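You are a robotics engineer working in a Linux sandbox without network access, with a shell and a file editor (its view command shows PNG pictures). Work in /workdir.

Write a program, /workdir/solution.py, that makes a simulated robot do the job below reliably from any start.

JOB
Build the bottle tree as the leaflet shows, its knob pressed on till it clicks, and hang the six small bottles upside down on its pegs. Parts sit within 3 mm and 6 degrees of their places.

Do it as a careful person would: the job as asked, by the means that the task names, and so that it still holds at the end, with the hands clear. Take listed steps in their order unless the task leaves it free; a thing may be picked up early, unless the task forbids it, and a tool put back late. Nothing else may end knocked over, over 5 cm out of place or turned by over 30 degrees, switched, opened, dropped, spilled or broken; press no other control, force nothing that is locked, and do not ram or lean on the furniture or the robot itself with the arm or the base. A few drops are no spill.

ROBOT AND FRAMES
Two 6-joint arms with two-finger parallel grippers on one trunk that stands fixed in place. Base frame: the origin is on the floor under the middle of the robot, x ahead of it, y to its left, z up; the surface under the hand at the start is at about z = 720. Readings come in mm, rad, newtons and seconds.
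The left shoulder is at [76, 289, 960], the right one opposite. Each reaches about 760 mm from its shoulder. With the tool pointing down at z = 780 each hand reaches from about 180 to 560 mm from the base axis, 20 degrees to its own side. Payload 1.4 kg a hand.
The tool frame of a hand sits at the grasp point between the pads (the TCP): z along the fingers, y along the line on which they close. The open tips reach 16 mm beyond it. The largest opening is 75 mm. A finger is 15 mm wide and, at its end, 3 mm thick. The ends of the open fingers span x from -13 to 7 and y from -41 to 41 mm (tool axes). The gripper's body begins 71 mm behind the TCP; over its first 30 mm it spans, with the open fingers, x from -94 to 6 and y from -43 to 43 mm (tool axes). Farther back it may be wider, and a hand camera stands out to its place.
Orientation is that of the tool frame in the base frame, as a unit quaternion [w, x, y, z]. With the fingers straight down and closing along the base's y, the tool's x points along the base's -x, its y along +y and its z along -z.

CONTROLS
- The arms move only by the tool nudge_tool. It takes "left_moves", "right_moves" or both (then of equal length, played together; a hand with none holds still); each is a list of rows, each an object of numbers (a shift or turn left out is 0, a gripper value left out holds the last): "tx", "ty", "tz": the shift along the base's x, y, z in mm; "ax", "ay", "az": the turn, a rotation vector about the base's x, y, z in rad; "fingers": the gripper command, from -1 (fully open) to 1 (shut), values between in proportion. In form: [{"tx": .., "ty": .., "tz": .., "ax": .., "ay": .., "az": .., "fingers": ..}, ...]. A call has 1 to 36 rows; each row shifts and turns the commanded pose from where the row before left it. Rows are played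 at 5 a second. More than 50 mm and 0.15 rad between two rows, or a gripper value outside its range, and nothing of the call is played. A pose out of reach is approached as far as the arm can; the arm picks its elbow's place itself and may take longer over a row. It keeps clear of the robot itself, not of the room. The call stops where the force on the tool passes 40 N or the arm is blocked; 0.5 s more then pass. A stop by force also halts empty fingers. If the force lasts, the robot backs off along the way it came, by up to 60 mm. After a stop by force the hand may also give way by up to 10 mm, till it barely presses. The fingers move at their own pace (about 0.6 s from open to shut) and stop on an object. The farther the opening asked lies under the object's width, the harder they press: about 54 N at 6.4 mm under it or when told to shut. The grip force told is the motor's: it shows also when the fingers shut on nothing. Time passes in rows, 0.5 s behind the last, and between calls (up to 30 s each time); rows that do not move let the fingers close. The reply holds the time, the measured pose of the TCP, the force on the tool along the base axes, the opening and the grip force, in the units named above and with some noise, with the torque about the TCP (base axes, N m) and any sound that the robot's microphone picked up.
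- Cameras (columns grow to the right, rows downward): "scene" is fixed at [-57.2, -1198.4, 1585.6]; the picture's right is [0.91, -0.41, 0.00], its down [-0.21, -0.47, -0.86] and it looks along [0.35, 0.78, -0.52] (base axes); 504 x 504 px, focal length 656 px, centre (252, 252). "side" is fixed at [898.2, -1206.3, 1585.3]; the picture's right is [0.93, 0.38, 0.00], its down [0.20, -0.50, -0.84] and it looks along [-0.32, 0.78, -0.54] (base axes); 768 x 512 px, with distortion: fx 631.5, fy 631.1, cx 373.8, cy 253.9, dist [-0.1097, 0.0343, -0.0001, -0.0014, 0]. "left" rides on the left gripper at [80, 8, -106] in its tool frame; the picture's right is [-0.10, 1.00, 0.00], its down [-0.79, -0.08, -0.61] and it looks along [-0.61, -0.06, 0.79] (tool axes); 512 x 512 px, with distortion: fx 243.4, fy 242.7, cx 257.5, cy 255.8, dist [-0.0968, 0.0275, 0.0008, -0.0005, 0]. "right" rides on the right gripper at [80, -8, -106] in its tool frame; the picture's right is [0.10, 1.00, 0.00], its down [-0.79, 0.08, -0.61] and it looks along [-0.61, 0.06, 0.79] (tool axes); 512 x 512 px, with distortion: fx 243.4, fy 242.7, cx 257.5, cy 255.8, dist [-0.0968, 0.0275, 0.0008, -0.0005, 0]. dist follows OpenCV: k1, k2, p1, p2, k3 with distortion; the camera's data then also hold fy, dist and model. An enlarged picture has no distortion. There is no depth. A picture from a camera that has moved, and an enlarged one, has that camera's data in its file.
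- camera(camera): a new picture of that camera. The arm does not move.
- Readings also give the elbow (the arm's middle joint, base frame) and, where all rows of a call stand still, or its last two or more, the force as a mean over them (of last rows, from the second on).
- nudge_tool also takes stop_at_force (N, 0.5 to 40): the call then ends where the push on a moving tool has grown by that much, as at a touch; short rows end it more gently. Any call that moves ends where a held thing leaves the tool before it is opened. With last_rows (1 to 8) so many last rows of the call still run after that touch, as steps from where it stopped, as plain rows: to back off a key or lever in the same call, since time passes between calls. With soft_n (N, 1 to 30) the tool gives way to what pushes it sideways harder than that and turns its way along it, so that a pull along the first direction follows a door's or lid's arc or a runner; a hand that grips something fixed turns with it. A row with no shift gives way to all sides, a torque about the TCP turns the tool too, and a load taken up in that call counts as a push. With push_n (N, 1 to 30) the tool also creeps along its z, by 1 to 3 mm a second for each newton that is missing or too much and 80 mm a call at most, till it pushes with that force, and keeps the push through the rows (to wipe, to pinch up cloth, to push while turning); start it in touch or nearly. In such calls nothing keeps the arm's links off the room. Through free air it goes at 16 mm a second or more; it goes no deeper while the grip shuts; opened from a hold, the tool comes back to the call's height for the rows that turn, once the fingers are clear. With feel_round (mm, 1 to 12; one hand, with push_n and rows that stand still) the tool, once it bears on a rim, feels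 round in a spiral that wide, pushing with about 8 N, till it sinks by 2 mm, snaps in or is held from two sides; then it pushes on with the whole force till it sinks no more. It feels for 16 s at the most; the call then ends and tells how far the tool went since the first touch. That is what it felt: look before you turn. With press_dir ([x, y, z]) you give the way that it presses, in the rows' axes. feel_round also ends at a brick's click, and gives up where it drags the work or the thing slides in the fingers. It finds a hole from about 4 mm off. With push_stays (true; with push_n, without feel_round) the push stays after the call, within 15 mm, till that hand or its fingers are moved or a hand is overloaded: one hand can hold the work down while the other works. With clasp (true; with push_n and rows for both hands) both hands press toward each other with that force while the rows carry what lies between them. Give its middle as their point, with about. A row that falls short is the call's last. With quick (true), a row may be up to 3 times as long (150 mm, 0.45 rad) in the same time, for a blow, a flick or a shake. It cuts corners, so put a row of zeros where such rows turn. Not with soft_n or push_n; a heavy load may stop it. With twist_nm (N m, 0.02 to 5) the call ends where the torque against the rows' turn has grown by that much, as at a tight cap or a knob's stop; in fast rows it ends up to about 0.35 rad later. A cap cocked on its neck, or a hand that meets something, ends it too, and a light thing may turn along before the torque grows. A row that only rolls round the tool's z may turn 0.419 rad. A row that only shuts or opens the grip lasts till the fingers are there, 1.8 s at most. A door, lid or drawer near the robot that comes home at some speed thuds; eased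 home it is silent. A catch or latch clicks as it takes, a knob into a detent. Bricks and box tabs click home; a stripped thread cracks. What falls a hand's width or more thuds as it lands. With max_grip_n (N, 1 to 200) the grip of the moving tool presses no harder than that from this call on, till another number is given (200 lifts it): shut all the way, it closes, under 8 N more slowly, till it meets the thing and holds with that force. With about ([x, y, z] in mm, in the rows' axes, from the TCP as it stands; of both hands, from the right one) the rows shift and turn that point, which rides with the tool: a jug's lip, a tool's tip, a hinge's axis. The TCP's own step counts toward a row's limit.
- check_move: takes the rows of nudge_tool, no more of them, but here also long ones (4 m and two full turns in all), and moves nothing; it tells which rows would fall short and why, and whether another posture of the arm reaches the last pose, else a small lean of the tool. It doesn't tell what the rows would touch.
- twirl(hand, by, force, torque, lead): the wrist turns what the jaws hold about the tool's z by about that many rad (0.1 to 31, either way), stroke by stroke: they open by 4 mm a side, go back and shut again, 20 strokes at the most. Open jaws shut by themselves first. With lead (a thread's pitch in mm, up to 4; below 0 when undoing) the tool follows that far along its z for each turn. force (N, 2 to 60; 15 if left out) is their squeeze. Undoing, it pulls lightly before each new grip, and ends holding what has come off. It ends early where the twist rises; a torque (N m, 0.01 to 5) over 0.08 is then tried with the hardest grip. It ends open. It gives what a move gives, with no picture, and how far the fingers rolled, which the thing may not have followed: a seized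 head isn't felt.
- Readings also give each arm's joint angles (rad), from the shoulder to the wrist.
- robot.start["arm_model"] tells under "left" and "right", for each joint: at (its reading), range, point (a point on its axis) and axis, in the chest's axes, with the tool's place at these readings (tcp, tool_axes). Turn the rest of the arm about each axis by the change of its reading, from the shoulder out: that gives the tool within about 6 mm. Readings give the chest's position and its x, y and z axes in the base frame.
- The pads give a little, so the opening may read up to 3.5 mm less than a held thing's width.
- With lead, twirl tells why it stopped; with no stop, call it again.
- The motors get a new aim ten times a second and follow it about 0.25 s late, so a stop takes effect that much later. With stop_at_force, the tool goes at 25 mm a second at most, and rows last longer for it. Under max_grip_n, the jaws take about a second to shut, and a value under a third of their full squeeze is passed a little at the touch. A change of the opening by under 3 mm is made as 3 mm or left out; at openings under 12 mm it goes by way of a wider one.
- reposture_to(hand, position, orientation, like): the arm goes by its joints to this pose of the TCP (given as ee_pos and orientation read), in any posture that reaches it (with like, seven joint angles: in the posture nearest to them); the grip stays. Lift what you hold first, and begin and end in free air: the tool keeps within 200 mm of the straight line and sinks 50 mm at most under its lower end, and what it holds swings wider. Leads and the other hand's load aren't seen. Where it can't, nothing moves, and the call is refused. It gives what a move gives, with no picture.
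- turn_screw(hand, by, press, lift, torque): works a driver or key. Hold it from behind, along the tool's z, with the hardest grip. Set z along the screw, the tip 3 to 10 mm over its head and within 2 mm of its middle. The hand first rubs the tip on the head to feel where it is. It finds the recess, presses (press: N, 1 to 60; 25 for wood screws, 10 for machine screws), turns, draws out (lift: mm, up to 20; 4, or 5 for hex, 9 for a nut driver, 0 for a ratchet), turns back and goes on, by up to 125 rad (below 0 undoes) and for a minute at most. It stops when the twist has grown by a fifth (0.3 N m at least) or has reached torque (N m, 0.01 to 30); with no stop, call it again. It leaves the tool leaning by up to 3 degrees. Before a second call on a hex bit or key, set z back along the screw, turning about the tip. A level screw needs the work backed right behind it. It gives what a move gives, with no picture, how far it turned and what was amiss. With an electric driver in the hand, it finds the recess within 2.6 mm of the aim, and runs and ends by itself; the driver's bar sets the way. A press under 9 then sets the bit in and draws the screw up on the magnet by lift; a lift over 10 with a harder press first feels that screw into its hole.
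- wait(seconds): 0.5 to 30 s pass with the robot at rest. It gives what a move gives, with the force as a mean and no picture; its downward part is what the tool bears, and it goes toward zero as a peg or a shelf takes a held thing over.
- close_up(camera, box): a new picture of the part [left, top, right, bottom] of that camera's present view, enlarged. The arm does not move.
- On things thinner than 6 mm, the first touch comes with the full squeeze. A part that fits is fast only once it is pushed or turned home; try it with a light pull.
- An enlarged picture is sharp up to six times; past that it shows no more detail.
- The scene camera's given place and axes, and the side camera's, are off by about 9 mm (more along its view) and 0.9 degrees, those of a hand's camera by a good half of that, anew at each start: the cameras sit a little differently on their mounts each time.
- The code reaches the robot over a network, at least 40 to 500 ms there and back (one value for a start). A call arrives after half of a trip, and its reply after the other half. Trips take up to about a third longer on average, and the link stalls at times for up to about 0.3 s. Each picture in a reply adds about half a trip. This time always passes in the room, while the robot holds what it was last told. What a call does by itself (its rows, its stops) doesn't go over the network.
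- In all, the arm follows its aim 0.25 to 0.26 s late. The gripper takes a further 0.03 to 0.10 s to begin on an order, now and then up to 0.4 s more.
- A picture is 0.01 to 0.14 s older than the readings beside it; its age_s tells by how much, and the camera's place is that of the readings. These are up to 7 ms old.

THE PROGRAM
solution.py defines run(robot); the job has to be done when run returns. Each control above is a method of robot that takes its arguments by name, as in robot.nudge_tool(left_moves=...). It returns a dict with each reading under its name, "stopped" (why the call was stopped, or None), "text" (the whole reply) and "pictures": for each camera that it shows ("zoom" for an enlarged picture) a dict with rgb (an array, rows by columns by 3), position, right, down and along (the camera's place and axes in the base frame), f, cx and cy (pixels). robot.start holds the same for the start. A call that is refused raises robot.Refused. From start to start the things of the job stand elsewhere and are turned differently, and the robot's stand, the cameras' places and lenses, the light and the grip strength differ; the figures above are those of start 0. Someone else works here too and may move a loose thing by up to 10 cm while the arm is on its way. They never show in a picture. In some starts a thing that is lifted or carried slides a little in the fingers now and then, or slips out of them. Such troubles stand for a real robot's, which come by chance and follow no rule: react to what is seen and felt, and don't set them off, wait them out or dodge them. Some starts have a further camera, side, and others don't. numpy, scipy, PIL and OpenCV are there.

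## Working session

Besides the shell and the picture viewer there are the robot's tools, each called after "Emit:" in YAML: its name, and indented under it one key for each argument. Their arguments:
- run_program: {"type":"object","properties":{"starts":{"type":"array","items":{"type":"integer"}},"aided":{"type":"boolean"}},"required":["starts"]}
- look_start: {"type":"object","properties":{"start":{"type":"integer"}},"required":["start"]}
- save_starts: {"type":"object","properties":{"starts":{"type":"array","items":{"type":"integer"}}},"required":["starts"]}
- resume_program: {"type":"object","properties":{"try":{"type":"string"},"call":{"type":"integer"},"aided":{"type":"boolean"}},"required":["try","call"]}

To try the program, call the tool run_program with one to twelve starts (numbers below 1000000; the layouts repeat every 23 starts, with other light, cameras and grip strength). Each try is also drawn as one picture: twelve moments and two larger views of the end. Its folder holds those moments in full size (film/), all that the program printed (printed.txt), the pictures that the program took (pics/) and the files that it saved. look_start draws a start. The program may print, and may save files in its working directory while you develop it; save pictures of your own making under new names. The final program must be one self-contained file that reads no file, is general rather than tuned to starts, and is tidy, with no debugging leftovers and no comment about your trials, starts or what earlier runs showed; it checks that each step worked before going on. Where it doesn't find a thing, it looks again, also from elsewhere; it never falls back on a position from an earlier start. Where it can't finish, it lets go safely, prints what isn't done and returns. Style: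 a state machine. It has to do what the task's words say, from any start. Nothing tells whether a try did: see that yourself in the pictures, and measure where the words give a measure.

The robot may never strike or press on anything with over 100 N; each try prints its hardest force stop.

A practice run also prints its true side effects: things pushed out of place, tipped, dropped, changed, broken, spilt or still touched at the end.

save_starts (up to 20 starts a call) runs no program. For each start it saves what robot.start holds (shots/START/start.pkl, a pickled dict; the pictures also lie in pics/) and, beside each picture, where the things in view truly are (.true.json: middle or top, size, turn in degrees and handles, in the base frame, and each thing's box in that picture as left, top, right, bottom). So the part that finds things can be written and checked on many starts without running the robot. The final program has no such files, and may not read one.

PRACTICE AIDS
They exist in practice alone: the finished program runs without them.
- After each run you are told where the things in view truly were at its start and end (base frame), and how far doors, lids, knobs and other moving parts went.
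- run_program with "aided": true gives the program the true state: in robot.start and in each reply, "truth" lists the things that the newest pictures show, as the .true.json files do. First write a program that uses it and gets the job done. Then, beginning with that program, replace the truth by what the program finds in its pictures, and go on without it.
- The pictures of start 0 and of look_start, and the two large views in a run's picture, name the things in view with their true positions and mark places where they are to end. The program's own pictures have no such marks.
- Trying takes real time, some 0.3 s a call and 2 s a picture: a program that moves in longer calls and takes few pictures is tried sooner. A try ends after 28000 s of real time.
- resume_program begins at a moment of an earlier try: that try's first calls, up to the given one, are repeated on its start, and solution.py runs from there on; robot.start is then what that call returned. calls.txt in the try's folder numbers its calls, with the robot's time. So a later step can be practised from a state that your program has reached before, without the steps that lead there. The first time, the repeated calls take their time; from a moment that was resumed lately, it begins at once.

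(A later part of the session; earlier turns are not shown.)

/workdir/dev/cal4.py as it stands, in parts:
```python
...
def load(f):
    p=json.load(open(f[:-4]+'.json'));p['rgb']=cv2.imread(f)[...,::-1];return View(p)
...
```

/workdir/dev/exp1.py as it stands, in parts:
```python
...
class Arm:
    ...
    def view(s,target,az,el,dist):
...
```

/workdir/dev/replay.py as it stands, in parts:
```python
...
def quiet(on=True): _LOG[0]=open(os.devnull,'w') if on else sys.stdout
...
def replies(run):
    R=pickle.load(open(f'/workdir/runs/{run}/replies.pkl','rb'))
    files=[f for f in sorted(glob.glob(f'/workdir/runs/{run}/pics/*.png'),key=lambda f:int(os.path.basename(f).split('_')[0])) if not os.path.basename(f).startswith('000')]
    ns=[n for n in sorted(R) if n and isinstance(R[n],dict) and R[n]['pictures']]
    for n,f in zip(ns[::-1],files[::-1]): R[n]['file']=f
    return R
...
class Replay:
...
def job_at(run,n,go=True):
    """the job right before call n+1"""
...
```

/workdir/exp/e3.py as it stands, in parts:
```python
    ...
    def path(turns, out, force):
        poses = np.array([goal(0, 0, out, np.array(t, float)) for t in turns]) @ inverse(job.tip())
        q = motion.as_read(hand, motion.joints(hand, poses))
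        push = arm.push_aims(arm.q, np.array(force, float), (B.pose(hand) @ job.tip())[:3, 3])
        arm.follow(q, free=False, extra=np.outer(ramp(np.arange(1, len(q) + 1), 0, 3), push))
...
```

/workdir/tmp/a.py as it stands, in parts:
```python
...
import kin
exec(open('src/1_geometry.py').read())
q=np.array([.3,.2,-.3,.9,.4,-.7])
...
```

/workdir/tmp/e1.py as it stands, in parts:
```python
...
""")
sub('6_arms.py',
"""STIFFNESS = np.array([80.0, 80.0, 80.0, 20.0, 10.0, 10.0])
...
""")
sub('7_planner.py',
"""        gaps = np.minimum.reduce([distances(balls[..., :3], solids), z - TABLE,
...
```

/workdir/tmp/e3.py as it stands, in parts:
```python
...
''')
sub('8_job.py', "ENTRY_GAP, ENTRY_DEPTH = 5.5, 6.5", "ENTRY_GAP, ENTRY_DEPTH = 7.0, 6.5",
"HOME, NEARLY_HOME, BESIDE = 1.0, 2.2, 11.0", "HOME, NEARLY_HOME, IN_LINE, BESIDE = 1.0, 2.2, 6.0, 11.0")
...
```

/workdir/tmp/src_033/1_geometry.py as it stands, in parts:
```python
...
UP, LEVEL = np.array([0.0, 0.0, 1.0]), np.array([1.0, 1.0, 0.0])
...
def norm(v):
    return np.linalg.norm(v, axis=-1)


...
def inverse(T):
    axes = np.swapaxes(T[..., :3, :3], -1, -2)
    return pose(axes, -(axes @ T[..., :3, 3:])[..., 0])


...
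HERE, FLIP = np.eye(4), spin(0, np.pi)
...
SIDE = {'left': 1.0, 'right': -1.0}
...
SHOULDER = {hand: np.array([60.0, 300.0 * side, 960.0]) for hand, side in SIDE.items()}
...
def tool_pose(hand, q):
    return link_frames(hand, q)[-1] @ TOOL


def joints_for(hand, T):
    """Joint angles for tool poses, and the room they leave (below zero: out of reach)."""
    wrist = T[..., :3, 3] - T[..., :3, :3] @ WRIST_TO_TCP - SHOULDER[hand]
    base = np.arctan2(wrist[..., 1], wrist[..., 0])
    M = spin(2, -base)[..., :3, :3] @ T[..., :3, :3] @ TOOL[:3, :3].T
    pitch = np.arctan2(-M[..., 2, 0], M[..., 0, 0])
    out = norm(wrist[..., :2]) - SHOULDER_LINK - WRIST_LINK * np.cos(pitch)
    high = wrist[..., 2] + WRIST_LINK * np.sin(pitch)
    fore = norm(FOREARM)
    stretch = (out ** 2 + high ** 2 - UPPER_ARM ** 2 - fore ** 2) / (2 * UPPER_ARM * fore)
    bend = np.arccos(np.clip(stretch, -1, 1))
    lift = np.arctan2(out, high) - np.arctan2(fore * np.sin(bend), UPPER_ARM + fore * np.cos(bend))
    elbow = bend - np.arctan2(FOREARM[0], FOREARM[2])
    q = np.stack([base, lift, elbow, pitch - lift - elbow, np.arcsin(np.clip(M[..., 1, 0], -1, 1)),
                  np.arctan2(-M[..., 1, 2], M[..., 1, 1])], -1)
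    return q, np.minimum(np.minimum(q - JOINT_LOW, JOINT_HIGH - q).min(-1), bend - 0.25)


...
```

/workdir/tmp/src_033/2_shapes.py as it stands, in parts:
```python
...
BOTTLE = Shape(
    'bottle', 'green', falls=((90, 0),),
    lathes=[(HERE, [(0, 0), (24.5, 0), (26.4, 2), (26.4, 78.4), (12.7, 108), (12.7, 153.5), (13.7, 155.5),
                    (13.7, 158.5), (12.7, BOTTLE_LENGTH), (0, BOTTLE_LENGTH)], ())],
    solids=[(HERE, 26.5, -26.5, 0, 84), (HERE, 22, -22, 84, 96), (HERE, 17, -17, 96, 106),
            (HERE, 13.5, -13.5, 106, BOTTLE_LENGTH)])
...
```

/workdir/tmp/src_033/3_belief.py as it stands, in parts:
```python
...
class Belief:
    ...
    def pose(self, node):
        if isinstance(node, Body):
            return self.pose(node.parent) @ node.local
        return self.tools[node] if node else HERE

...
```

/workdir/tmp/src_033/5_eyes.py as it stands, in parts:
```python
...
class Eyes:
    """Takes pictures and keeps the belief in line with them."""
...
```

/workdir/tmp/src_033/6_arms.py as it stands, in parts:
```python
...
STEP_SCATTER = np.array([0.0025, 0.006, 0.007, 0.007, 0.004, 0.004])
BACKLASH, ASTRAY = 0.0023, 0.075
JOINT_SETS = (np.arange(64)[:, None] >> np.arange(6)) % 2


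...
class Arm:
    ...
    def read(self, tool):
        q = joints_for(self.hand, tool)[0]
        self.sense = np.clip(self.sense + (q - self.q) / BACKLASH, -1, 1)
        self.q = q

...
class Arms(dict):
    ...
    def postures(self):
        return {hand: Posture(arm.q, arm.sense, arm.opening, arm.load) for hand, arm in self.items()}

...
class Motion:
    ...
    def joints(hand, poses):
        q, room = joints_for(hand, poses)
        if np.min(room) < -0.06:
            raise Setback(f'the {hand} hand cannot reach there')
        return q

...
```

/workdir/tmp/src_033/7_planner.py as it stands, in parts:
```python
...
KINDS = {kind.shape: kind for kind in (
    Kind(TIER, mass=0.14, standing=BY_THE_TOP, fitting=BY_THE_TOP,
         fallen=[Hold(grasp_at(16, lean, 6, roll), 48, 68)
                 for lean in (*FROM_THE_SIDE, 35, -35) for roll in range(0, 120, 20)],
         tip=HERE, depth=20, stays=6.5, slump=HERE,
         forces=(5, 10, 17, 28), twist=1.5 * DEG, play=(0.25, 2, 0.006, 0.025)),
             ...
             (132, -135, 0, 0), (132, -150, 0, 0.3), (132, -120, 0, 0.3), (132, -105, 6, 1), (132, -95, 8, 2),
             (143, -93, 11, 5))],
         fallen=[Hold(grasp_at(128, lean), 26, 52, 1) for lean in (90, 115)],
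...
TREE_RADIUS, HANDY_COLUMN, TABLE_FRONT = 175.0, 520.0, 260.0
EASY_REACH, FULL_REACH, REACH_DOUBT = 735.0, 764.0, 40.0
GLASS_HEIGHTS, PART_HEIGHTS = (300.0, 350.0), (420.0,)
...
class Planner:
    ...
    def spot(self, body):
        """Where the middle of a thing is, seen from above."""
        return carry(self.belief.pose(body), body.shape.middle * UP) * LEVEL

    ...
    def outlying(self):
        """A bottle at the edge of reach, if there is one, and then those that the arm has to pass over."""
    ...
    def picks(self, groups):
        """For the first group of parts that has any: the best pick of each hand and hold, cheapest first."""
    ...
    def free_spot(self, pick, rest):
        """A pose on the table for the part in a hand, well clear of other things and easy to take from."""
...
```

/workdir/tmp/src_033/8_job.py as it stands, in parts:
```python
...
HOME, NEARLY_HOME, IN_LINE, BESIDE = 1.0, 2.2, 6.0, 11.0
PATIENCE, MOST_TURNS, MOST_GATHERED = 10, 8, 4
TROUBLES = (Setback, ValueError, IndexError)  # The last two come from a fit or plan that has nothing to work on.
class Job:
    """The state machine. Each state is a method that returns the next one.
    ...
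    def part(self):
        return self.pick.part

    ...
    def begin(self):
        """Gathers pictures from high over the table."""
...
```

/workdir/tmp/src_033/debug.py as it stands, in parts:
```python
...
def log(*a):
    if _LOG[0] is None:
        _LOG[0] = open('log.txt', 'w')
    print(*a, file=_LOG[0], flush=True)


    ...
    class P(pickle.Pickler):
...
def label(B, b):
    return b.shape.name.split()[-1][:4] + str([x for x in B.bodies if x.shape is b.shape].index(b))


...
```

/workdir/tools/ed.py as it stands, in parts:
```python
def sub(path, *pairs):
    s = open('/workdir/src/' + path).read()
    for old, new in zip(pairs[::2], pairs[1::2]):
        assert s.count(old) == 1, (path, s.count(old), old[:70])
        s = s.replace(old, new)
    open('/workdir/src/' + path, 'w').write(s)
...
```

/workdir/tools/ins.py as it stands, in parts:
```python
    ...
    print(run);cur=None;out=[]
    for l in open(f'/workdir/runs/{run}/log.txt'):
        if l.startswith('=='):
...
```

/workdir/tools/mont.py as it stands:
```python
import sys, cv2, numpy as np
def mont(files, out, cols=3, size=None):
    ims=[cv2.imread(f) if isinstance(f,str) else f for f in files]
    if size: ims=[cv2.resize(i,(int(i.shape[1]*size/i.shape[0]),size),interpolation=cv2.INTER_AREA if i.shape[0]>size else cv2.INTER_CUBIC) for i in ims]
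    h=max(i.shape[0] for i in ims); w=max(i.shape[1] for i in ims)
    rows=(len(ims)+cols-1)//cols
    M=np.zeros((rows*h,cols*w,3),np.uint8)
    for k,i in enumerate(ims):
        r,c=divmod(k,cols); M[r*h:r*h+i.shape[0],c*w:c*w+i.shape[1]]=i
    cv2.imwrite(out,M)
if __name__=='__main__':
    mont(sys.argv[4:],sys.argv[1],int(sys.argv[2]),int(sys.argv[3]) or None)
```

View /workdir/tmp/o496.png

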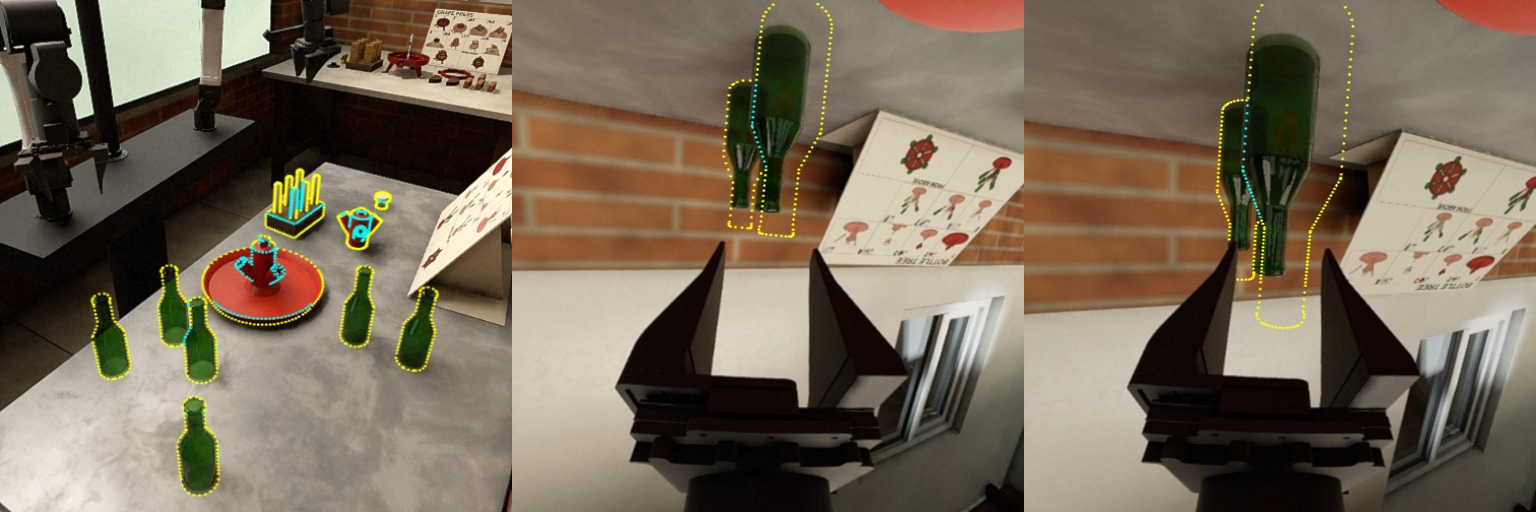

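```bash
cd /workdir && cat src/4_vision.py
```

```text
# --------------------------------------------------------------------------------------- vision

def picture_pose(picture):
    axes = np.column_stack([picture['right'], picture['down'], picture['along']])
    return pose(Rotation.from_matrix(axes).as_matrix(), picture['position'])


def sample(image, pixels):
    pixels = pixels.astype(np.float32)
    return cv2.remap(image, pixels[..., 0], pixels[..., 1], cv2.INTER_LINEAR,
                     borderMode=cv2.BORDER_REPLICATE)


class View:
    """One picture, with its colours taken relative to the grey of the table."""

    def __init__(self, camera, picture, postures, grey=None):
        self.camera, self.postures = camera, postures
        self.focal = np.array([picture['f'], picture.get('fy', picture['f'])], float)
        self.centre = np.array([picture['cx'], picture['cy']], float) - 0.5
        self.lens = np.zeros(5) if picture.get('dist') is None else np.array(picture['dist'], float)
        self.rgb = np.asarray(picture['rgb'])[..., :3]
        self.size = np.array(self.rgb.shape[1::-1])
        self.grey = self.table_grey(picture_pose(picture)) if grey is None else grey

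    def table_grey(self, T):
        """The usual colour of what is pale and bright where the table is."""
        table = np.mgrid[320:700:8, -450:450:8, TABLE:TABLE + 1].reshape(3, -1).T
        table = carry(inverse(T), table)
        colours = sample(self.rgb, self.pixels(table[self.shows(table)])[None])[0].astype(float).clip(1)
        paleness = colours.min(1) / colours.max(1)
        colours = colours[paleness >= min(0.7, np.percentile(paleness, 70))]
        return np.median(colours[colours.sum(1) > 0.6 * np.percentile(colours.sum(1), 80)], 0)

    def pixels(self, points):
        """Where points of the camera's frame show through its lens."""
        depth = np.maximum(points[..., 2], 1e-3)
        x, y = points[..., 0] / depth, points[..., 1] / depth
        k1, k2, p1, p2, k3 = self.lens
        r = x * x + y * y
        scale = 1 + r * (k1 + r * (k2 + r * k3)) + 2 * p1 * y + 2 * p2 * x
        return np.stack([x * scale + p2 * r, y * scale + p1 * r], -1) * self.focal + self.centre

    def rays(self, pixels):
        flat = cv2.undistortPoints(((pixels - self.centre) / self.focal)[:, None], np.eye(3), self.lens)
        return np.c_[flat[:, 0], np.ones(len(flat))]

    def shows(self, points):
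        pixels = self.pixels(points)
        return ((points[..., 2] > 20) & (norm(points[..., :2]) < 1.9 * points[..., 2])
                & ((pixels > 3) & (pixels < self.size - 4)).all(-1))

    @lru_cache(8)
    def layers(self, colour):
        """The smoothed picture, with a fourth layer that tells how much a pixel has that colour."""
        image = cv2.GaussianBlur(self.rgb / self.grey.astype(np.float32), (0, 0), 0.7)
        red, green, blue = cv2.split(image)
        total = red + green + blue + 0.2
        redness = (red - np.maximum(green, blue)) / total
        if colour == 'red':
            share = ramp(redness, 0.12, 0.32)
        elif colour == 'green':
            share = ramp((green - np.maximum(red, blue)) / total, 0.01, 0.09)
        elif colour == 'brown':
            share = ramp((red - blue) / total, 0.04, 0.12) * ramp(redness, 0.28, 0.18)
        elif colour == 'white':
            share = ramp(np.minimum(green, blue), 0.7, 1.4)
        else:
            share = ramp(total, 2.6, 1.2)
        return np.dstack([image, share]).astype(np.float32)

    @lru_cache(8)
    def directions(self, colour, blur):
        """At a coarse scale: the way edges run, and the way the colour grows."""
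        image = cv2.GaussianBlur(self.layers(colour), (0, 0), blur)
        dx, dy = [cv2.Sobel(image, cv2.CV_32F, *order, scale=blur / 8) for order in ((1, 0), (0, 1))]
        xx, yy, xy = [np.einsum('ijk,ijk->ij', a[..., :3], b[..., :3]) for a, b in ((dx, dx), (dy, dy), (dx, dy))]
        weight = 1 / (xx + yy + 0.03 ** 2)
        return np.dstack([(xx - yy) * weight, 2 * xy * weight, 2.5 * dx[..., 3], 2.5 * dy[..., 3]])


def hidden(points, blockers):
    """Which points, given in the camera's frame, lie behind one of the (shape, pose) pairs."""
    result = np.zeros(len(points), bool)
    for shape, T in blockers:
        back = inverse(T)
        result |= shape.hides(back[:3, 3], carry(back, points))
    return result


def coloured(blockers, colour):
    return [(shape, T) for shape, T in blockers if shape.colour == colour]


class Outline:
    """The visible lines of a shape that stands at T in the camera's frame, as points in the picture."""

    def __init__(self, view, shape, T, blockers):
        self.view, self.shape = view, shape
        eye, focal = inverse(T)[:3, 3], view.focal[0]
        spacing = np.clip(focal * shape.radius / norm(shape.middle - eye) / 18, 1.2, 3.5)
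        points, tangents, normals, rim = shape.outline(eye, spacing / focal)
        keep = view.shows(carry(T, points))
        keep[keep] = ~shape.hides(eye, (points + 0.3 * normals)[keep])
        points, tangents, normals, rim = points[keep], tangents[keep], normals[keep], rim[keep]
        seen = carry(T, points)
        out = unit(np.cross(tangents, points - eye))
        out = (out * np.where((out * normals).sum(1) < 0, -1, 1)[:, None]) @ T[:3, :3].T
        margin = out * (3 * seen[:, 2:] / focal + 0.5)
        keep = ~hidden(np.vstack([seen + margin, seen - margin]), blockers).reshape(2, -1).any(0)
        self.plain = (rim & ~hidden(3 * (seen + 0.6 * margin), coloured(blockers, shape.colour) + [(shape, T)]))[keep]
        points, tangents, seen, out = points[keep], tangents[keep], seen[keep], out[keep]
        self.points, self.count = points, len(points)
        self.pixels = view.pixels(seen)
        self.scale = focal / norm(seen)
        rates = np.stack([view.pixels(seen + 0.01 * axis) - self.pixels for axis in np.eye(3)], -1) / 0.01
        self.along = unit((rates @ (tangents @ T[:3, :3].T)[..., None])[..., 0])
        self.out = self.along[:, ::-1] * (1, -1)
        self.out *= np.sign(np.einsum('ij,ijk,ik->i', self.out, rates, out))[:, None]
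        rates = rates @ T[:3, :3]
        self.rates = np.concatenate([rates, np.cross(points[:, None], rates)], -1)
        self.outward_rates = np.einsum('ij,ijk->ik', self.out, self.rates)

    def doubt(self, cov):
        """How far off the lines may be, in pixels."""
        return np.sqrt(((self.outward_rates @ cov) * self.outward_rates).sum(1).mean())

    def scores(self, steps, blur, some=None):
        """How well the lines, or some of their points, would lie on edges after each of the steps."""
        some = slice(None, None, max(self.count // 110, 1)) if some is None else some
        (x, y), plain = self.out[some].T, self.plain[some]
        wanted = np.stack([x * x - y * y, 2 * x * y, -x * plain, -y * plain], 1)
        pixels = self.pixels[some] + (self.rates[some] @ steps.T).transpose(2, 0, 1)
        found = sample(self.view.directions(self.shape.colour, blur), pixels)
        return found.reshape(len(steps), -1) @ wanted.ravel() / len(wanted)

    def edges(self, reach):
        """For each point: how far outward the best edge lies, its contrast, and the colour inside."""
        offsets = np.arange(-reach - 1, reach + 1.1, 0.5)
        lines = self.pixels[:, None] + offsets[:, None] * self.out[:, None]
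        layers = self.view.layers(self.shape.colour)
        before, at, after = [sample(layers, lines + side * self.along[:, None]) for side in (-1.5, 0, 1.5)]
        profile = (before + at + after) / 3
        slope = profile[:, 2:] - profile[:, :-2]
        steep = norm(slope[..., :3])
        crossing = norm((after - before)[:, 2:-2, :3]) / 3
        contrast = (steep[:, 1:-1] - crossing).clip(0) / (0.4 + norm(profile[:, 2:-2, :3]))
        peak = (steep[:, 1:-1] > steep[:, :-2]) & (steep[:, 1:-1] >= steep[:, 2:])
        favour = 1 + np.clip(-6 * slope[:, 1:-1, 3], -0.7, 1.0) * self.plain[:, None]
        merit = peak * np.sqrt(contrast) * favour * np.exp(-(offsets[2:-2] / reach) ** 2)
        rows, best = np.arange(self.count), merit.argmax(1)
        a, b, c = [steep[rows, best + k] for k in range(3)]
        offset = offsets[best + 2] + 0.25 * (a - c) / np.minimum(a - 2 * b + c, -1e-9) * peak[rows, best]
        return offset, contrast[rows, best] * peak[rows, best], profile[:, 1, 3]


@dataclass
class Match:
    """A shape fitted to one picture: its pose, the cost around it, and how well it fits."""
    T: np.ndarray
    information: np.ndarray
    pull: np.ndarray
    quality: float
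    colour: float
    weight: float
    surprise: float


FEWEST_POINTS = 14
DRAWS = np.random.default_rng(0).standard_normal((1500, 6))


def blur_for(pixels):
    return 2 ** int(np.clip(np.log2(pixels) + 0.5, 0, 3))


def search_widely(shape, cov, sights):
    """A step that puts a shape's outline near its edges, by rounds of ever closer trials.

    sights: for each view the pose in which the shape is expected there, and what may hide it.
    """
    values, vectors = np.linalg.eigh(cov)
    root = vectors * np.sqrt(values.clip(0))
    draws = np.zeros((1, 6))
    for width in 1.3 * 0.45 ** np.arange(7):
        best = draws[0]
        outlines = [Outline(view, shape, T @ pose_of_step(root @ best), blockers) for view, T, blockers in sights]
        doubts = {outline: width * outline.doubt(cov) for outline in outlines if outline.count >= FEWEST_POINTS}
        if max(doubts.values(), default=0) < 1.3:
            break
        draws, scores = np.vstack([draws, np.resize(draws, DRAWS.shape) + width * DRAWS]), []
        for outline, doubt in doubts.items():
            blur = blur_for(min(0.3 * doubt, 0.12 * shape.radius * outline.scale.mean()))
            scores.append(outline.scores((draws - best) @ root.T, blur))
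        scores = np.average(scores, 0, [min(outline.count, 60) for outline in doubts])
        draws = draws[np.argsort(0.004 * (draws ** 2).sum(1) - scores)[:12]]
    return root @ draws[0]


def match(view, shape, T, cov, blockers):
    """Fits a shape expected at T, give or take cov; None if too little of it is in view."""
    step = np.r_[search_widely(shape, cov, [(view, T, blockers)]), 0]
    prior = block_diag(cov, 0.3 ** 2)
    for reach in (5, 3, 2.5):
        start, fitted = step, T @ pose_of_step(step[:6])
        outline = Outline(view, shape, fitted, blockers)
        if outline.count < FEWEST_POINTS:
            return None
        offset, contrast, colour = outline.edges(reach)
        rates = np.c_[outline.outward_rates, outline.plain]
        offset = offset - rates[:, 6] * start[6]
        noise = np.hypot(0.45, 0.12 * outline.scale)
        trust = ramp(contrast, 0.012, 0.07) / noise ** 2 * min(1, 60 / outline.count)
        for _ in range(4):
            miss = offset - rates @ (step - start)
            weights = trust / (1 + (miss / (0.8 * reach * noise)) ** 2) ** 2
            information, pull = (rates.T * weights) @ rates, rates.T @ (weights * offset)
            force = np.linalg.solve(np.eye(7) + information @ prior, pull + information @ start)
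            step = prior @ force
    good = ramp(contrast, 0.012, 0.03) * ramp(np.abs(offset - rates @ (step - start)) / noise, 3.0, 1.5)
    share = np.where(outline.plain, 1.0, 0.25)
    to_middle = adjoint(pose(fitted[:3, :3].T, shape.middle))
    depth = norm(carry(fitted, shape.middle))
    across = np.hypot(0.12, 0.2 * depth / view.focal[0])
    model = block_diag(to_middle @ spread(across, across, 0.003 * depth, [0.003] * 3) @ to_middle.T, prior[6, 6])
    soften = np.linalg.inv(np.eye(7) + information @ model)
    return Match(fitted, (soften @ information)[:6, :6], (soften @ (pull + information[:, 6] * start[6]))[:6],
                 good @ share / share.sum(), colour @ outline.plain / max(outline.plain.sum(), 1),
                 share.sum(), float(force[:6] @ step[:6]))


GRID = 4.0
GRID_X, GRID_Y = np.arange(170, 900, GRID), np.arange(-760, 760, GRID)


def scan(evidence, shape, rest):
    """Scores and likely poses on the table of a shape that rests so, best first.

    evidence: for each view its pose and a mask of the pixels that nothing known accounts for.
    """
    coloured_views = [(view, T, np.dstack([view.layers(shape.colour)[..., 3] * free, free]))
                      for view, T, free in evidence]
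    solids = carry_solids(rest, shape.solids)
    reach = int((shape.radius + norm(carry(rest, shape.middle)[:2]) + 20) / GRID)
    around = np.mgrid[-reach:reach + 1, -reach:reach + 1].transpose(1, 2, 0) * GRID
    upright = abs(rest[2, 2]) > 0.99
    yaws = np.arange(0, (shape.period if upright else 2 * np.pi) or 0.01, 12 * DEG)
    top = (solids[:, 2] + np.abs(solids[:, 5]) * solids[:, 8]
           + norm(solids[:, 3:5]) * (solids[:, 6] + solids[:, 7])).max()
    levels = int(np.clip(top / 14, 2, 7))
    sides = (0,) if upright else (-1, 1)
    cuts = []
    for height in (np.arange(levels) + 0.5) * top / levels:
        plane = np.stack(np.broadcast_arrays(GRID_X[:, None], GRID_Y, TABLE + height), -1)
        votes = np.zeros(plane.shape[:2] + (2,), np.float32)
        for view, T, layers in coloured_views:
            seen = carry(inverse(T), plane).astype(np.float32)
            votes += sample(layers, view.pixels(seen)) * view.shows(seen)[..., None]
        cuts.append((np.dstack([around, np.full(around.shape[:2], height)]), votes))
    scores = np.zeros((len(yaws), len(GRID_X), len(GRID_Y)), np.float32)
    for k, yaw in enumerate(yaws):
        sums = sizes = 0
        for cut, votes in cuts:
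            turned = carry(spin(2, -yaw), cut)
            gap = distances(turned, solids)
            zones = np.float32([gap < 0] + [(gap > 7) & (gap < 18) & (side * turned[..., 1] >= 0) for side in sides])
            sums += np.array([cv2.filter2D(votes, -1, zone, borderType=cv2.BORDER_CONSTANT) for zone in zones])
            sizes += zones.sum((1, 2), keepdims=True)
        seen, shares = (sums[..., 1] / sizes).min(0), sums[..., 0] / (sums[..., 1] + 1)
        scores[k] = (shares[0] - shares[1:].max(0)) * seen / (seen + 0.6)
    best = scores.max(0)
    peaks = np.argwhere((best == cv2.dilate(best, np.ones((7, 7)))) & (best > 0.04))
    return [(best[i, j], shift(GRID_X[i], GRID_Y[j], TABLE) @ spin(2, yaws[scores[:, i, j].argmax()]) @ rest)
            for i, j in sorted(peaks, key=lambda peak: -best[tuple(peak)])]


TUMBLE_REACH = 36
TUMBLE_SHIFTS = np.mgrid[-TUMBLE_REACH:TUMBLE_REACH + 1:6, -TUMBLE_REACH:TUMBLE_REACH + 1:6, 1:18:8].reshape(3, -1).T


def tumble(shape, spot, cameras):
    """Likely poses of a shape that lies anyhow on or about a spot, best first.

    cameras: for each view its pose.
    """
    cameras = [(view, inverse(T), blur_for(2.5 * view.focal[0] / norm(T[:3, 3] - spot))) for view, T in cameras]
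    found = []
    for tilt in np.arange(0, 181, 18) * DEG:
        for turn in np.arange(0.01, shape.period or 0.1, 20 * DEG):
            yaws = np.linspace(0, 2 * np.pi, int(19 * np.sin(tilt)) + 1, endpoint=False)
            for T in shift(*spot) @ spin(2, yaws) @ shape.tipped(tilt, turn):
                steps = np.hstack([TUMBLE_SHIFTS @ T[:3, :3], 0 * TUMBLE_SHIFTS])
                scores = np.zeros(len(steps))
                for view, back, blur in cameras:
                    outline = Outline(view, shape, back @ T, [])
                    scores += outline.count and outline.scores(steps, blur).clip(0)
                found.append((scores.max(), shift(*TUMBLE_SHIFTS[scores.argmax()]) @ T))
    return [T for _, T in sorted(found, key=lambda option: -option[0])]
```

```bash
cd /workdir/dev && cat load.py && cat > t_survey3.py <<'E'
from replay import *
quiet()
np.set_printoptions(precision=0,suppress=True,linewidth=220)
old=Eyes.take_in
def ti(self,view,body,fit):
    B=self.belief;old(self,view,body,fit)
    print('  ',label(B,body),view.camera,(view.postures[view.camera].q*100).round() if view.camera in SIDE else '','q%.2f s%.0f w%.0f'%(fit.quality,fit.surprise,fit.weight),B.pose(body)[:2,3],'R',B.errors['right'][:6]*1000,'L',B.errors['left'][:6]*1000)
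Eyes.take_in=ti
for run in sys.argv[1:]:
    r=Replay(run,0,14);J=Job(r);t=time.process_time();print(run)
    try: J.begin()()
    except Done: print('done early')
E
export OMP_NUM_THREADS=1 OPENBLAS_NUM_THREADS=1; python t_survey3.py 035_start496 | head -60;  python t_survey3.py 035_start473 | head -24
```

```text
# exec all src files in the importing script's namespace, keeping file names for tracebacks
import glob,sys,pickle,time,json
sys.path[:0]=['/workdir/tools']
from mont import mont
for _f in sorted(glob.glob('/workdir/'+__import__('os').environ.get('SRC','src')+'/[0-9]_*.py')): exec(compile(open(_f).read(),_f,'exec'))
np.set_printoptions(precision=2,suppress=True,linewidth=170)
035_start496
   foot0 right [-17.  -7.   5. 121.   0.   1.] q0.45 s4 w114 [ 396. -131.] R [ 39. -16.  -1.  37.  31. -18.] L [0. 0. 0. 0. 0. 0.]
   foot0 left [-48. -10.   3. 143.  -1.   5.] q0.82 s22 w76 [ 414. -153.] R [-16.   5. -21.  32.  27. -13.] L [  2. -80.  39.  99. -28.  50.]
   foot0 scene  q0.83 s29 w131 [ 433. -155.] R [-12.  52. -64.  19.  26.  -4.] L [  6. -47.  16.  82. -26.  33.]
   foot0 side  q0.78 s21 w146 [ 445. -154.] R [ -5.  83. -93.  10.  27.  -0.] L [ 11. -30.   5.  74. -24.  22.]
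   foot0 left [ 13. -33.  46.  90. -60.  23.] q0.80 s7 w132 [ 451. -159.] R [ -15.   94. -103.    7.   27.   -2.] L [ -2. -13.  -8.  77. -28.  -6.]
   foot0 left [ 17.  -7.   5. 121.   1.  -0.] q0.71 s7 w35 [ 453. -161.] R [ -21.   99. -108.    6.   27.   -4.] L [ -7.  -6.   1.  69. -28. -17.]
   hold0 left [ 17.  -7.   5. 121.   1.  -0.] q0.81 s2 w73 [408. 132.] R [ -21.   98. -107.    7.   27.   -5.] L [ -5.  -9.   8.  63. -31. -16.]
   hold0 left [-48. -10.   3. 143.  -1.   5.] q0.80 s8 w70 [413. 131.] R [ -27.  101. -109.    7.   28.   -7.] L [ -6.  -2.  10.  56. -37. -17.]
   hold0 left [ 13. -33.  46.  90. -60.  23.] q0.77 s5 w73 [414. 129.] R [ -28.  102. -111.    6.   28.   -8.] L [ -8.  -1.   6.  54. -36. -20.]
   hold0 side  q0.56 s4 w69 [414. 128.] R [ -32.   96. -105.    9.   29.  -12.] L [-13.   1.   6.  55. -36. -19.]
   hold0 right [-13. -33.  46.  90.  59. -23.] q0.48 s24 w73 [415. 130.] R [  1.  91. -89.   5.  -3.  44.] L [ -7.   4.   6.  56. -35. -16.]
   hold0 scene  q0.51 s3 w73 [415. 130.] R [ -1.  89. -87.   6.  -2.  43.] L [ -8.   4.   6.  56. -35. -16.]
   tier0 side  q0.90 s9 w63 [573. 106.] R [ -4.  92. -90.   5.  -2.  42.] L [-12.  13.   1.  53. -35. -19.]
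   tier0 scene  q0.88 s1 w153 [573. 106.] R [ -4.  92. -90.   6.  -3.  42.] L [-12.  13.   1.  54. -35. -19.]
   tier0 left [ 17.  -7.   5. 121.   1.  -0.] q0.74 s26 w147 [575. 106.] R [ -1.  94. -92.   4.  -2.  43.] L [ -6.   7.  -2.  54. -34. -14.]
   tier0 left [-48. -10.   3. 143.  -1.   5.] q0.62 s16 w112 [575. 105.] R [ -1.  96. -94.   4.  -2.  42.] L [ -1.   7.   8.  53. -40. -14.]
   tier0 left [ 13. -33.  46.  90. -60.  23.] q0.67 s17 w139 [576. 105.] R [ -1.  99. -96.   4.  -1.  40.] L [ -3.  10.   5.  52. -38. -18.]
   bott0 scene  q0.97 s8 w61 [ 680. -216.] R [ -3.  99. -96.   4.  -1.  39.] L [ -5.  10.   4.  51. -38. -19.]
   bott0 side  q0.96 s5 w61 [ 680. -217.] R [ -2. 100. -97.   3.  -1.  39.] L [ -4.   9.   5.  51. -38. -20.]
   bott0 left [ 13. -33.  46.  90. -60.  23.] q0.88 s9 w61 [ 681. -217.] R [ -1. 102. -99.   3.  -1.  39.] L [  0.   8.   6.  52. -39. -18.]
   bott0 left [-48. -10.   3. 143.  -1.   5.] q1.00 s8 w51 [ 681. -217.] R [   0.  103. -100.    3.   -0.   38.] L [  2.   3.   5.  53. -38. -19.]
   bott0 right [-17.  -7.   5. 121.   0.   1.] q0.52 s30 w61 [ 680. -217.] R [ 18.  86. -96.   3. -16.  49.] L [  2.   2.   6.  52. -39. -19.]
   bott0 right [-13. -33.  46.  90.  59. -23.] q0.62 s11 w63 [ 681. -217.] R [ 20.  70. -99.  10. -20.  45.] L [  2.   0.   7.  51. -39. -21.]
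   bott0 right [ 48. -11.   1. 146.   2.  -3.] q0.55 s4 w62 [ 682. -217.] R [  23.   85. -108.   12.  -19.   41.] L [  1.   2.   6.  51. -38. -22.]
   bott0 left [ 17.  -7.   5. 121.   1.  -0.] q0.97 s2 w30 [ 682. -217.] R [  23.   85. -109.   12.  -19.   41.] L [  2.   3.   5.  50. -39. -22.]
   bott1 left [ 17.  -7.   5. 121.   1.  -0.] q0.95 s5 w62 [ 791. -229.] R [  24.   85. -109.   12.  -19.   42.] L [  5.   6.   7.  51. -40. -20.]
   bott1 side  q0.92 s3 w61 [ 793. -226.] R [  23.   86. -109.   12.  -19.   42.] L [  4.   5.   6.  50. -39. -22.]
   bott1 left [ 13. -33.  46.  90. -60.  23.] q0.94 s3 w61 [ 793. -227.] R [  24.   86. -109.   12.  -19.   42.] L [  6.   3.   7.  51. -40. -20.]
   bott1 scene  q0.88 s6 w65 [ 794. -225.] R [  24.   86. -110.   12.  -19.   42.] L [  7.   3.   7.  51. -40. -21.]
   bott1 left [-48. -10.   3. 143.  -1.   5.] q1.00 s5 w32 [ 794. -225.] R [  24.   86. -110.   12.  -19.   42.] L [  7.   0.   7.  52. -40. -21.]
   bott1 right [-13. -33.  46.  90.  59. -23.] q0.64 s28 w37 [ 794. -225.] R [  18.   69. -101.   12.  -15.   36.] L [  7.   1.   6.  51. -40. -22.]
   bott1 right [ 48. -11.   1. 146.   2.  -3.] q0.82 s25 w24 [ 794. -225.] R [  23.   49. -101.    9.  -22.   44.] L [  7.   2.   5.  51. -40. -22.]
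   bott2 left [ 13. -33.  46.  90. -60.  23.] q0.98 s4 w62 [ 386. -380.] R [  24.   50. -101.    9.  -22.   44.] L [  8.   1.   6.  51. -40. -21.]
   bott2 left [-48. -10.   3. 143.  -1.   5.] q0.94 s3 w62 [ 385. -381.] R [  24.   50. -101.    9.  -22.   44.] L [  8.  -2.   5.  51. -39. -22.]
   bott2 scene  q0.78 s1 w64 [ 384. -380.] R [  23.   50. -101.    8.  -22.   44.] L [  8.  -1.   5.  52. -39. -22.]
   bott2 side  q0.74 s1 w62 [ 385. -380.] R [  24.   50. -101.    8.  -22.   44.] L [  8.  -2.   5.  52. -39. -22.]
   bott3 side  q0.91 s2 w61 [ 477. -430.] R [  24.   50. -101.    8.  -22.   44.] L [  9.  -2.   6.  52. -39. -21.]
   bott3 scene  q0.96 s2 w56 [ 477. -430.] R [  25.   50. -101.    8.  -22.   44.] L [  9.  -2.   6.  52. -39. -21.]
   bott3 left [ 13. -33.  46.  90. -60.  23.] q0.86 s3 w62 [ 477. -430.] R [  25.   50. -101.    8.  -22.   44.] L [ 10.  -3.   6.  52. -40. -21.]
   bott3 left [-48. -10.   3. 143.  -1.   5.] q1.00 s1 w21 [ 477. -430.] R [  25.   50. -101.    8.  -22.   44.] L [  9.  -4.   6.  51. -39. -21.]
   bott4 scene  q1.00 s4 w62 [ 585. -601.] R [  26.   51. -102.    8.  -22.   44.] L [ 10.  -4.   7.  51. -39. -21.]
   bott4 side  q1.00 s1 w62 [ 586. -601.] R [  26.   51. -102.    8.  -22.   44.] L [ 10.  -4.   7.  52. -39. -21.]
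   bott4 left [ 13. -33.  46.  90. -60.  23.] q0.89 s9 w40 [ 586. -601.] R [  26.   51. -102.    8.  -22.   44.] L [ 12.  -5.   8.  51. -40. -20.]
   bott5 left [-48. -10.   3. 143.  -1.   5.] q0.95 s2 w64 [ 334. -496.] R [  26.   52. -102.    8.  -22.   44.] L [ 12.  -7.   9.  51. -40. -21.]
   bott5 scene  q0.92 s1 w63 [ 336. -496.] R [  26.   51. -102.    8.  -22.   44.] L [ 12.  -7.   8.  51. -40. -21.]
   bott5 left [ 13. -33.  46.  90. -60.  23.] q0.77 s3 w61 [ 336. -496.] R [  26.   52. -102.    8.  -22.   44.] L [ 12.  -8.   9.  50. -40. -20.]
   bott5 side  q0.85 s3 w48 [ 337. -497.] R [  26.   52. -102.    8.  -22.   44.] L [ 13.  -8.   9.  50. -40. -20.]
done early
035_start473
   foot0 left [-48. -10.   4. 143.  -1.   5.] q0.82 s25 w83 [ 417. -155.] R [0. 0. 0. 0. 0. 0.] L [ -5. -74.  41.  90. -30.  41.]
   foot0 scene  q0.80 s18 w117 [ 444. -155.] R [0. 0. 0. 0. 0. 0.] L [  5. -34.  12.  71. -26.  21.]
   foot0 side  q0.80 s6 w75 [ 449. -158.] R [0. 0. 0. 0. 0. 0.] L [  1. -21.   3.  64. -26.  15.]
   foot0 right [-18.  -6.   5. 121.   1.   0.] q0.81 s18 w118 [ 461. -151.] R [-23. -66.  48. -63.  41. -66.] L [ 22. -17.  -2.  65. -23.  11.]
   foot0 right [ 48. -10.   3. 143.   2.  -5.] q0.77 s28 w110 [ 481. -140.] R [ 36. -44.  35. -72.  11.   9.] L [ 50.  -8. -14.  64. -19.   6.]
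   foot0 right [-14. -33.  46.  90.  60. -23.] q0.79 s19 w108 [ 488. -139.] R [ 51. -35.  12. -73.  -4.  35.] L [ 58.  -2. -20.  62. -18.   5.]
   foot0 left [ 17.  -7.   5. 121.   0.  -0.] q0.80 s7 w35 [ 487. -138.] R [ 53. -34.  12. -73.  -5.  35.] L [ 49.  -3.  -4.  71. -27. -26.]
   foot0 left [ 13. -33.  47.  89. -60.  22.] q0.69 s1 w138 [ 488. -138.] R [ 52. -34.  12. -73.  -5.  36.] L [ 49.  -3.  -4.  70. -27. -26.]
   hold0 right [ 48. -10.   3. 143.   2.  -5.] q0.84 s0 w65 [418. 155.] R [ 53. -35.  11. -74.  -6.  37.] L [ 49.  -3.  -4.  70. -27. -26.]
   hold0 left [ 17.  -7.   5. 121.   0.  -0.] q0.81 s10 w73 [423. 155.] R [ 54. -39.  10. -78.  -8.  46.] L [ 52. -17.   8.  61. -30. -31.]
   hold0 scene  q0.81 s22 w73 [429. 152.] R [ 43. -48.  12. -77.  -8.  47.] L [ 40.   6.  -6.  57. -29. -32.]
   hold0 left [-48. -10.   4. 143.  -1.   5.] q0.77 s4 w70 [430. 151.] R [ 41. -48.  12. -77.  -8.  47.] L [ 43.   8.  -2.  52. -35. -30.]
   hold0 left [ 13. -33.  47.  89. -60.  22.] q0.77 s5 w73 [430. 151.] R [ 41. -48.  12. -77.  -9.  48.] L [ 46.  10.  -1.  48. -37. -28.]
   hold0 right [-14. -33.  46.  90.  60. -23.] q0.75 s2 w73 [430. 151.] R [ 40. -49.  12. -77.  -9.  48.] L [ 46.   9.  -1.  48. -37. -29.]
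   hold0 side  q0.54 s7 w46 [431. 149.] R [ 35. -57.  16. -75.  -8.  48.] L [ 41.  16.  -5.  47. -37. -29.]
   tier0 right [-18.  -6.   5. 121.   1.   0.] q0.93 s0 w66 [610. 127.] R [ 36. -56.  17. -76.  -8.  49.] L [ 41.  17.  -5.  47. -37. -28.]
   tier0 right [-14. -33.  46.  90.  60. -23.] q0.91 s0 w138 [610. 129.] R [ 35. -56.  17. -76.  -7.  47.] L [ 41.  17.  -5.  47. -37. -29.]
   tier0 scene  q0.87 s2 w145 [609. 126.] R [ 35. -56.  15. -76.  -8.  48.] L [ 41.  18.  -6.  47. -37. -28.]
   tier0 left [ 17.  -7.   5. 121.   0.  -0.] q0.86 s1 w154 [609. 127.] R [ 35. -56.  16. -76.  -8.  48.] L [ 42.  20.  -4.  45. -38. -27.]
   tier0 right [ 48. -10.   3. 143.   2.  -5.] q0.87 s0 w140 [610. 127.] R [ 36. -56.  16. -76.  -9.  49.] L [ 42.  20.  -4.  45. -38. -27.]
   tier0 left [-48. -10.   4. 143.  -1.   5.] q0.79 s1 w100 [610. 127.] R [ 35. -56.  16. -76.  -9.  48.] L [ 42.  18.  -2.  45. -38. -28.]
   tier0 left [ 13. -33.  47.  89. -60.  22.] q0.75 s1 w140 [610. 126.] R [ 35. -55.  16. -76.  -9.  49.] L [ 43.  19.  -2.  44. -39. -27.]
   tier0 side  q0.71 s2 w111 [611. 126.] R [ 35. -58.  17. -76.  -9.  49.] L [ 42.  19.  -2.  44. -39. -27.]Exception ignored on flushing sys.stdout:
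BrokenPipeError: [Errno 32] Broken pipe
```

```bash
cd /workdir && for s in 335 427; do echo == $s; grep -A9 "== put_down" runs/035_start$s/log.txt | grep nudge | cut -c1-110; grep -B1 "  took" runs/035_start$s/log.txt | grep nudge | cut -c1-110; done; python - <<'E'
import pickle,numpy as np
for s in (335,427,404):
    R=pickle.load(open(f'/workdir/runs/035_start{s}/replies.pkl','rb'))
    m=R[0]['arm_model']['right']
    print(R[0]['chest position'], m if s==335 else '')
E
```

```text
== 335
  #24 t52 nudge r15 p[ 523.8 -525.4  877.5] F[ 0.9 -1.3  0.4] w24.5 g57.0
  #26 t56 nudge r11 p[ 527.5 -525.2  830.6] F[ 0.  -0.2  2.2] w24.5 g57.9
  #27 t57 nudge r2 p[ 527.6 -525.1  830.5] F[-0.4 -0.1  0. ] w24.5 g57.7
  #28 t59 nudge r1 p[ 527.6 -525.1  830.5] F[-0.6 -1.8  0. ] w52.6 g0.0
  #29 t61 nudge r7 p[ 472.8 -493.2  858.7] F[ 4.8 -3.8 -3. ] w52.6 g0.0
  #51 t101 nudge r23 p[412.8 336.  893.3] F[1.1 0.8 1.9] w24.8 g57.7
  #53 t104 nudge r11 p[416.  334.  843.5] F[ -5.1 -10.7   2.1] w24.8 g58.0
  #54 t106 nudge r2 p[416.3 332.8 843.4] F[-0.1 -0.1  0.6] w24.8 g57.8
  #55 t107 nudge r1 p[416.2 332.8 843.4] F[-0.5  0.8 -0.2] w51.8 g0.1
  #56 t110 nudge r7 p[375.8 273.8 829.8] F[ 4.7  6.2 -4.7] w51.8 g0.0
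  #22 t46 nudge r1 p[ 717.9 -216.1  835.1] F[-5.2 -0.9  0.5] w24.5 g57.8
  #49 t92 nudge r1 p[ 819.  -226.4  846.8] F[-7.2 -0.8  3.6] w24.8 g58.4
== 427
  #30 t49 nudge r16 p[ 525.  -513.4  882.2] F[ 0.3 -0.1  1.3] w24.5 g57.7
  #32 t52 nudge r11 p[ 532.7 -509.3  836.9] F[-0.3 -1.5  1.1] w24.5 g57.8
  #33 t53 nudge r2 p[ 531.8 -510.2  836.8] F[ 0.2 -0.5 -0.8] w24.5 g57.9
  #34 t54 nudge r1 p[ 531.9 -509.9  836.8] F[ 0.3 -0.4  0.2] w52.4 g0.1
  #35 t56 nudge r7 p[ 473.3 -524.3  869.2] F[ 6.2 -3.2 -2.3] w52.4 g0.1
  #56 t88 nudge r25 p[398.2 330.  893.8] F[-4.2 -9.4  0.1] w24.5 g57.9
  #58 t91 nudge r11 p[399.6 332.1 842. ] F[ -4.9 -10.1   1.9] w24.5 g58.0
  #59 t92 nudge r2 p[400.5 331.4 842.2] F[ 0.1  0.5 -0.1] w24.5 g58.3
  #60 t93 nudge r1 p[400.6 331.3 842.2] F[-0.1 -1.   0.6] w51.5 g0.1
  #61 t95 nudge r7 p[366.4 269.3 832.1] F[ 4.   4.8 -4.3] w51.5 g0.0
  #28 t43 nudge r1 p[ 718.3 -217.9  835.2] F[-3.2 -0.3  0.3] w24.5 g58.0
  #54 t79 nudge r1 p[ 820.5 -227.7  846.2] F[-11.1  -1.1   2.9] w24.8 g57.8
[0.0, 0.1, 960.0] {'at': [0.20176, 0.12793, 0.0, 1.78582, 1.23604, 1.56451, 0.19338], 'range': [[-2.58309, 3.01942], [-1.53589, 2.05949], [0.0, 0.0], [0.03491, 3.05433], [-1.53589, 1.53589], [0.03491, 3.10669], [-2.05949, 2.05949]], 'point': [[60.0, -300.0, -40.9], [79.6, -296.0, 0.0], [79.6, -296.0, 0.0], [112.6, -289.2, 261.8], [358.4, -238.9, 236.0], [396.5, -231.1, 161.6], [357.5, -238.9, 126.7]], 'axis': [[0.0, 0.0, 1.0], [-0.2005, 0.9797, 0.0], [0.0, 0.0, 0.0], [-0.2005, 0.9797, 0.0], [-0.2005, 0.9797, 0.0], [-0.9797, -0.2005, 0.0083], [-0.0094, 0.0045, -0.9999]], 'slides': [False, False, False, False, False, False, False], 'tcp': [312.3, -238.7, -3.9], 'tool_axes': [[-0.9999, -0.0084, 0.0093], [-0.0084, 1.0, 0.0045], [-0.0094, 0.0045, -0.9999]]}
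[-0.1, 0.0, 960.1] 
[0.1, 0.1, 959.7] 
```

```bash
cd /workdir && python - <<'E'
import sys
sys.path.insert(0,'tools')
from ed import *
sub('1_geometry.py','def joints_for(hand, T):','def joints_for(hand, T, least_bend=0.0):',
 'bend = np.arccos(np.clip(stretch, -1, 1))','bend = np.arccos(np.clip(stretch, -1, np.cos(least_bend)))')
sub('6_arms.py','''        q, room = joints_for(hand, poses)
        if np.min(room) < -0.06:
''','''        """Toward a pose that is only just out of reach, the arm stretches as far as it can."""
        q, room = joints_for(hand, poses, LEAST_BEND)
        if np.min(room) < -0.06 or np.max(norm((tool_pose(hand, q) - poses)[..., :3, 3])) > SHORTFALL:
''','BACKLASH, ASTRAY = 0.0023, 0.075\n','BACKLASH, ASTRAY = 0.0023, 0.075\nLEAST_BEND, SHORTFALL = 0.2, 4.5\n')
sub('7_planner.py','''             (143, -93, 11, 5))],''','''             *((146, -89, 10, roll, 2.5) for roll in (0, 5, 10)))],''',
 'EASY_REACH, FULL_REACH, REACH_DOUBT = 735.0, 764.0, 40.0','EASY_REACH, FULL_REACH, REACH_DOUBT = 735.0, 772.0, 40.0')
sub('8_job.py','PATIENCE, MOST_TURNS, MOST_GATHERED = 10, 8, 4','PATIENCE, MOST_TURNS, MOST_GATHERED = 10, 8, 6')
E
cd dev; cat > t_far4.py <<'E'
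from replay import *
import re
quiet()
for run in sys.argv[1:]:
    ns=[int(m) for m in re.findall(r'== gather @(\d+)',open(f'/workdir/runs/{run}/log.txt').read())][1:]
    for n in ns[:2]:
        J,_=job_at(run,n,go=False);B,P=J.belief,J.planner;P.failed=[]
        k=KINDS[BOTTLE];picks=P.picks([[b] for b in P.outlying()])
        out=[]
        for c,p in picks[:3]:
            T=B.pose(p.part)@p.grasp;q,room=joints_for(p.hand,T,LEAST_BEND)
            out.append('h%d c%.1f short%.1f q4 %.2f'%(k.standing.index(p.hold),c,norm((tool_pose(p.hand,q)-T)[:3,3]),q[4]))
        p=picks[0][1];q=joints_for(p.hand,B.pose(p.part)@p.grasp,LEAST_BEND)[0]
        R=norm(P.spot(p.part)-SHOULDER['right']*LEVEL)
        p.part.parent=p.hand;p.part.local=inverse(p.grasp)
        s=P.free_spot(p,HERE)
        print(run,n,'R%.0f'%R,out,None if s is None else s[:2,3].round())
E
export OMP_NUM_THREADS=1 OPENBLAS_NUM_THREADS=1; python t_far4.py 035_start{404,335,358,381,427,450,473}
```

```text
035_start404 32 R781 ['h6 c6.8 short0.0 q4 -0.03', 'h7 c6.9 short0.1 q4 0.08', 'h5 c7.2 short1.1 q4 -0.15'] [408. 349.]
035_start404 42 R782 ['h6 c6.8 short0.7 q4 -0.03', 'h7 c6.9 short1.1 q4 0.08', 'h5 c7.2 short2.1 q4 -0.15'] [408. 349.]
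035_start335 31 R777 ['h6 c6.9 short0.0 q4 -0.04', 'h7 c7.0 short0.0 q4 0.08', 'h5 c7.2 short0.0 q4 -0.15'] [408. 349.]
035_start335 42 R777 ['h6 c6.9 short0.0 q4 -0.04', 'h7 c7.0 short0.0 q4 0.08', 'h5 c7.2 short0.0 q4 -0.15'] [408. 349.]
035_start358 37 R780 ['h6 c6.9 short0.0 q4 -0.04', 'h7 c6.9 short0.0 q4 0.07', 'h5 c7.3 short0.2 q4 -0.16'] [408. 349.]
035_start358 46 R781 ['h6 c6.8 short0.0 q4 -0.04', 'h7 c6.9 short0.0 q4 0.07', 'h5 c7.3 short0.6 q4 -0.15'] [408. 349.]
035_start381 32 R781 ['h6 c6.8 short0.0 q4 -0.04', 'h7 c6.9 short0.0 q4 0.08', 'h5 c7.2 short0.6 q4 -0.15'] [408. 349.]
035_start381 42 R782 ['h6 c6.8 short0.0 q4 -0.04', 'h7 c6.9 short0.2 q4 0.08', 'h5 c7.2 short1.4 q4 -0.15'] [408. 349.]
035_start427 37 R779 ['h6 c6.8 short0.0 q4 -0.01', 'h7 c7.0 short0.0 q4 0.10', 'h5 c7.1 short0.0 q4 -0.12'] [371. 320.]
035_start427 47 R779 ['h6 c6.8 short0.0 q4 -0.01', 'h7 c7.0 short0.0 q4 0.10', 'h5 c7.1 short0.0 q4 -0.13'] [402. 341.]
035_start450 37 R780 ['h6 c6.9 short0.0 q4 -0.04', 'h7 c6.9 short0.0 q4 0.07', 'h5 c7.2 short0.1 q4 -0.15'] [408. 349.]
035_start450 47 R782 ['h6 c6.8 short0.0 q4 -0.04', 'h7 c6.9 short0.3 q4 0.07', 'h5 c7.2 short1.5 q4 -0.15'] [408. 349.]
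035_start473 33 R780 ['h6 c6.9 short0.0 q4 -0.05', 'h7 c6.9 short0.0 q4 0.07', 'h5 c7.3 short0.2 q4 -0.16'] [408. 349.]
035_start473 44 R780 ['h6 c6.9 short0.0 q4 -0.05', 'h7 c6.9 short0.0 q4 0.07', 'h5 c7.3 short0.3 q4 -0.16'] [408. 349.]
```

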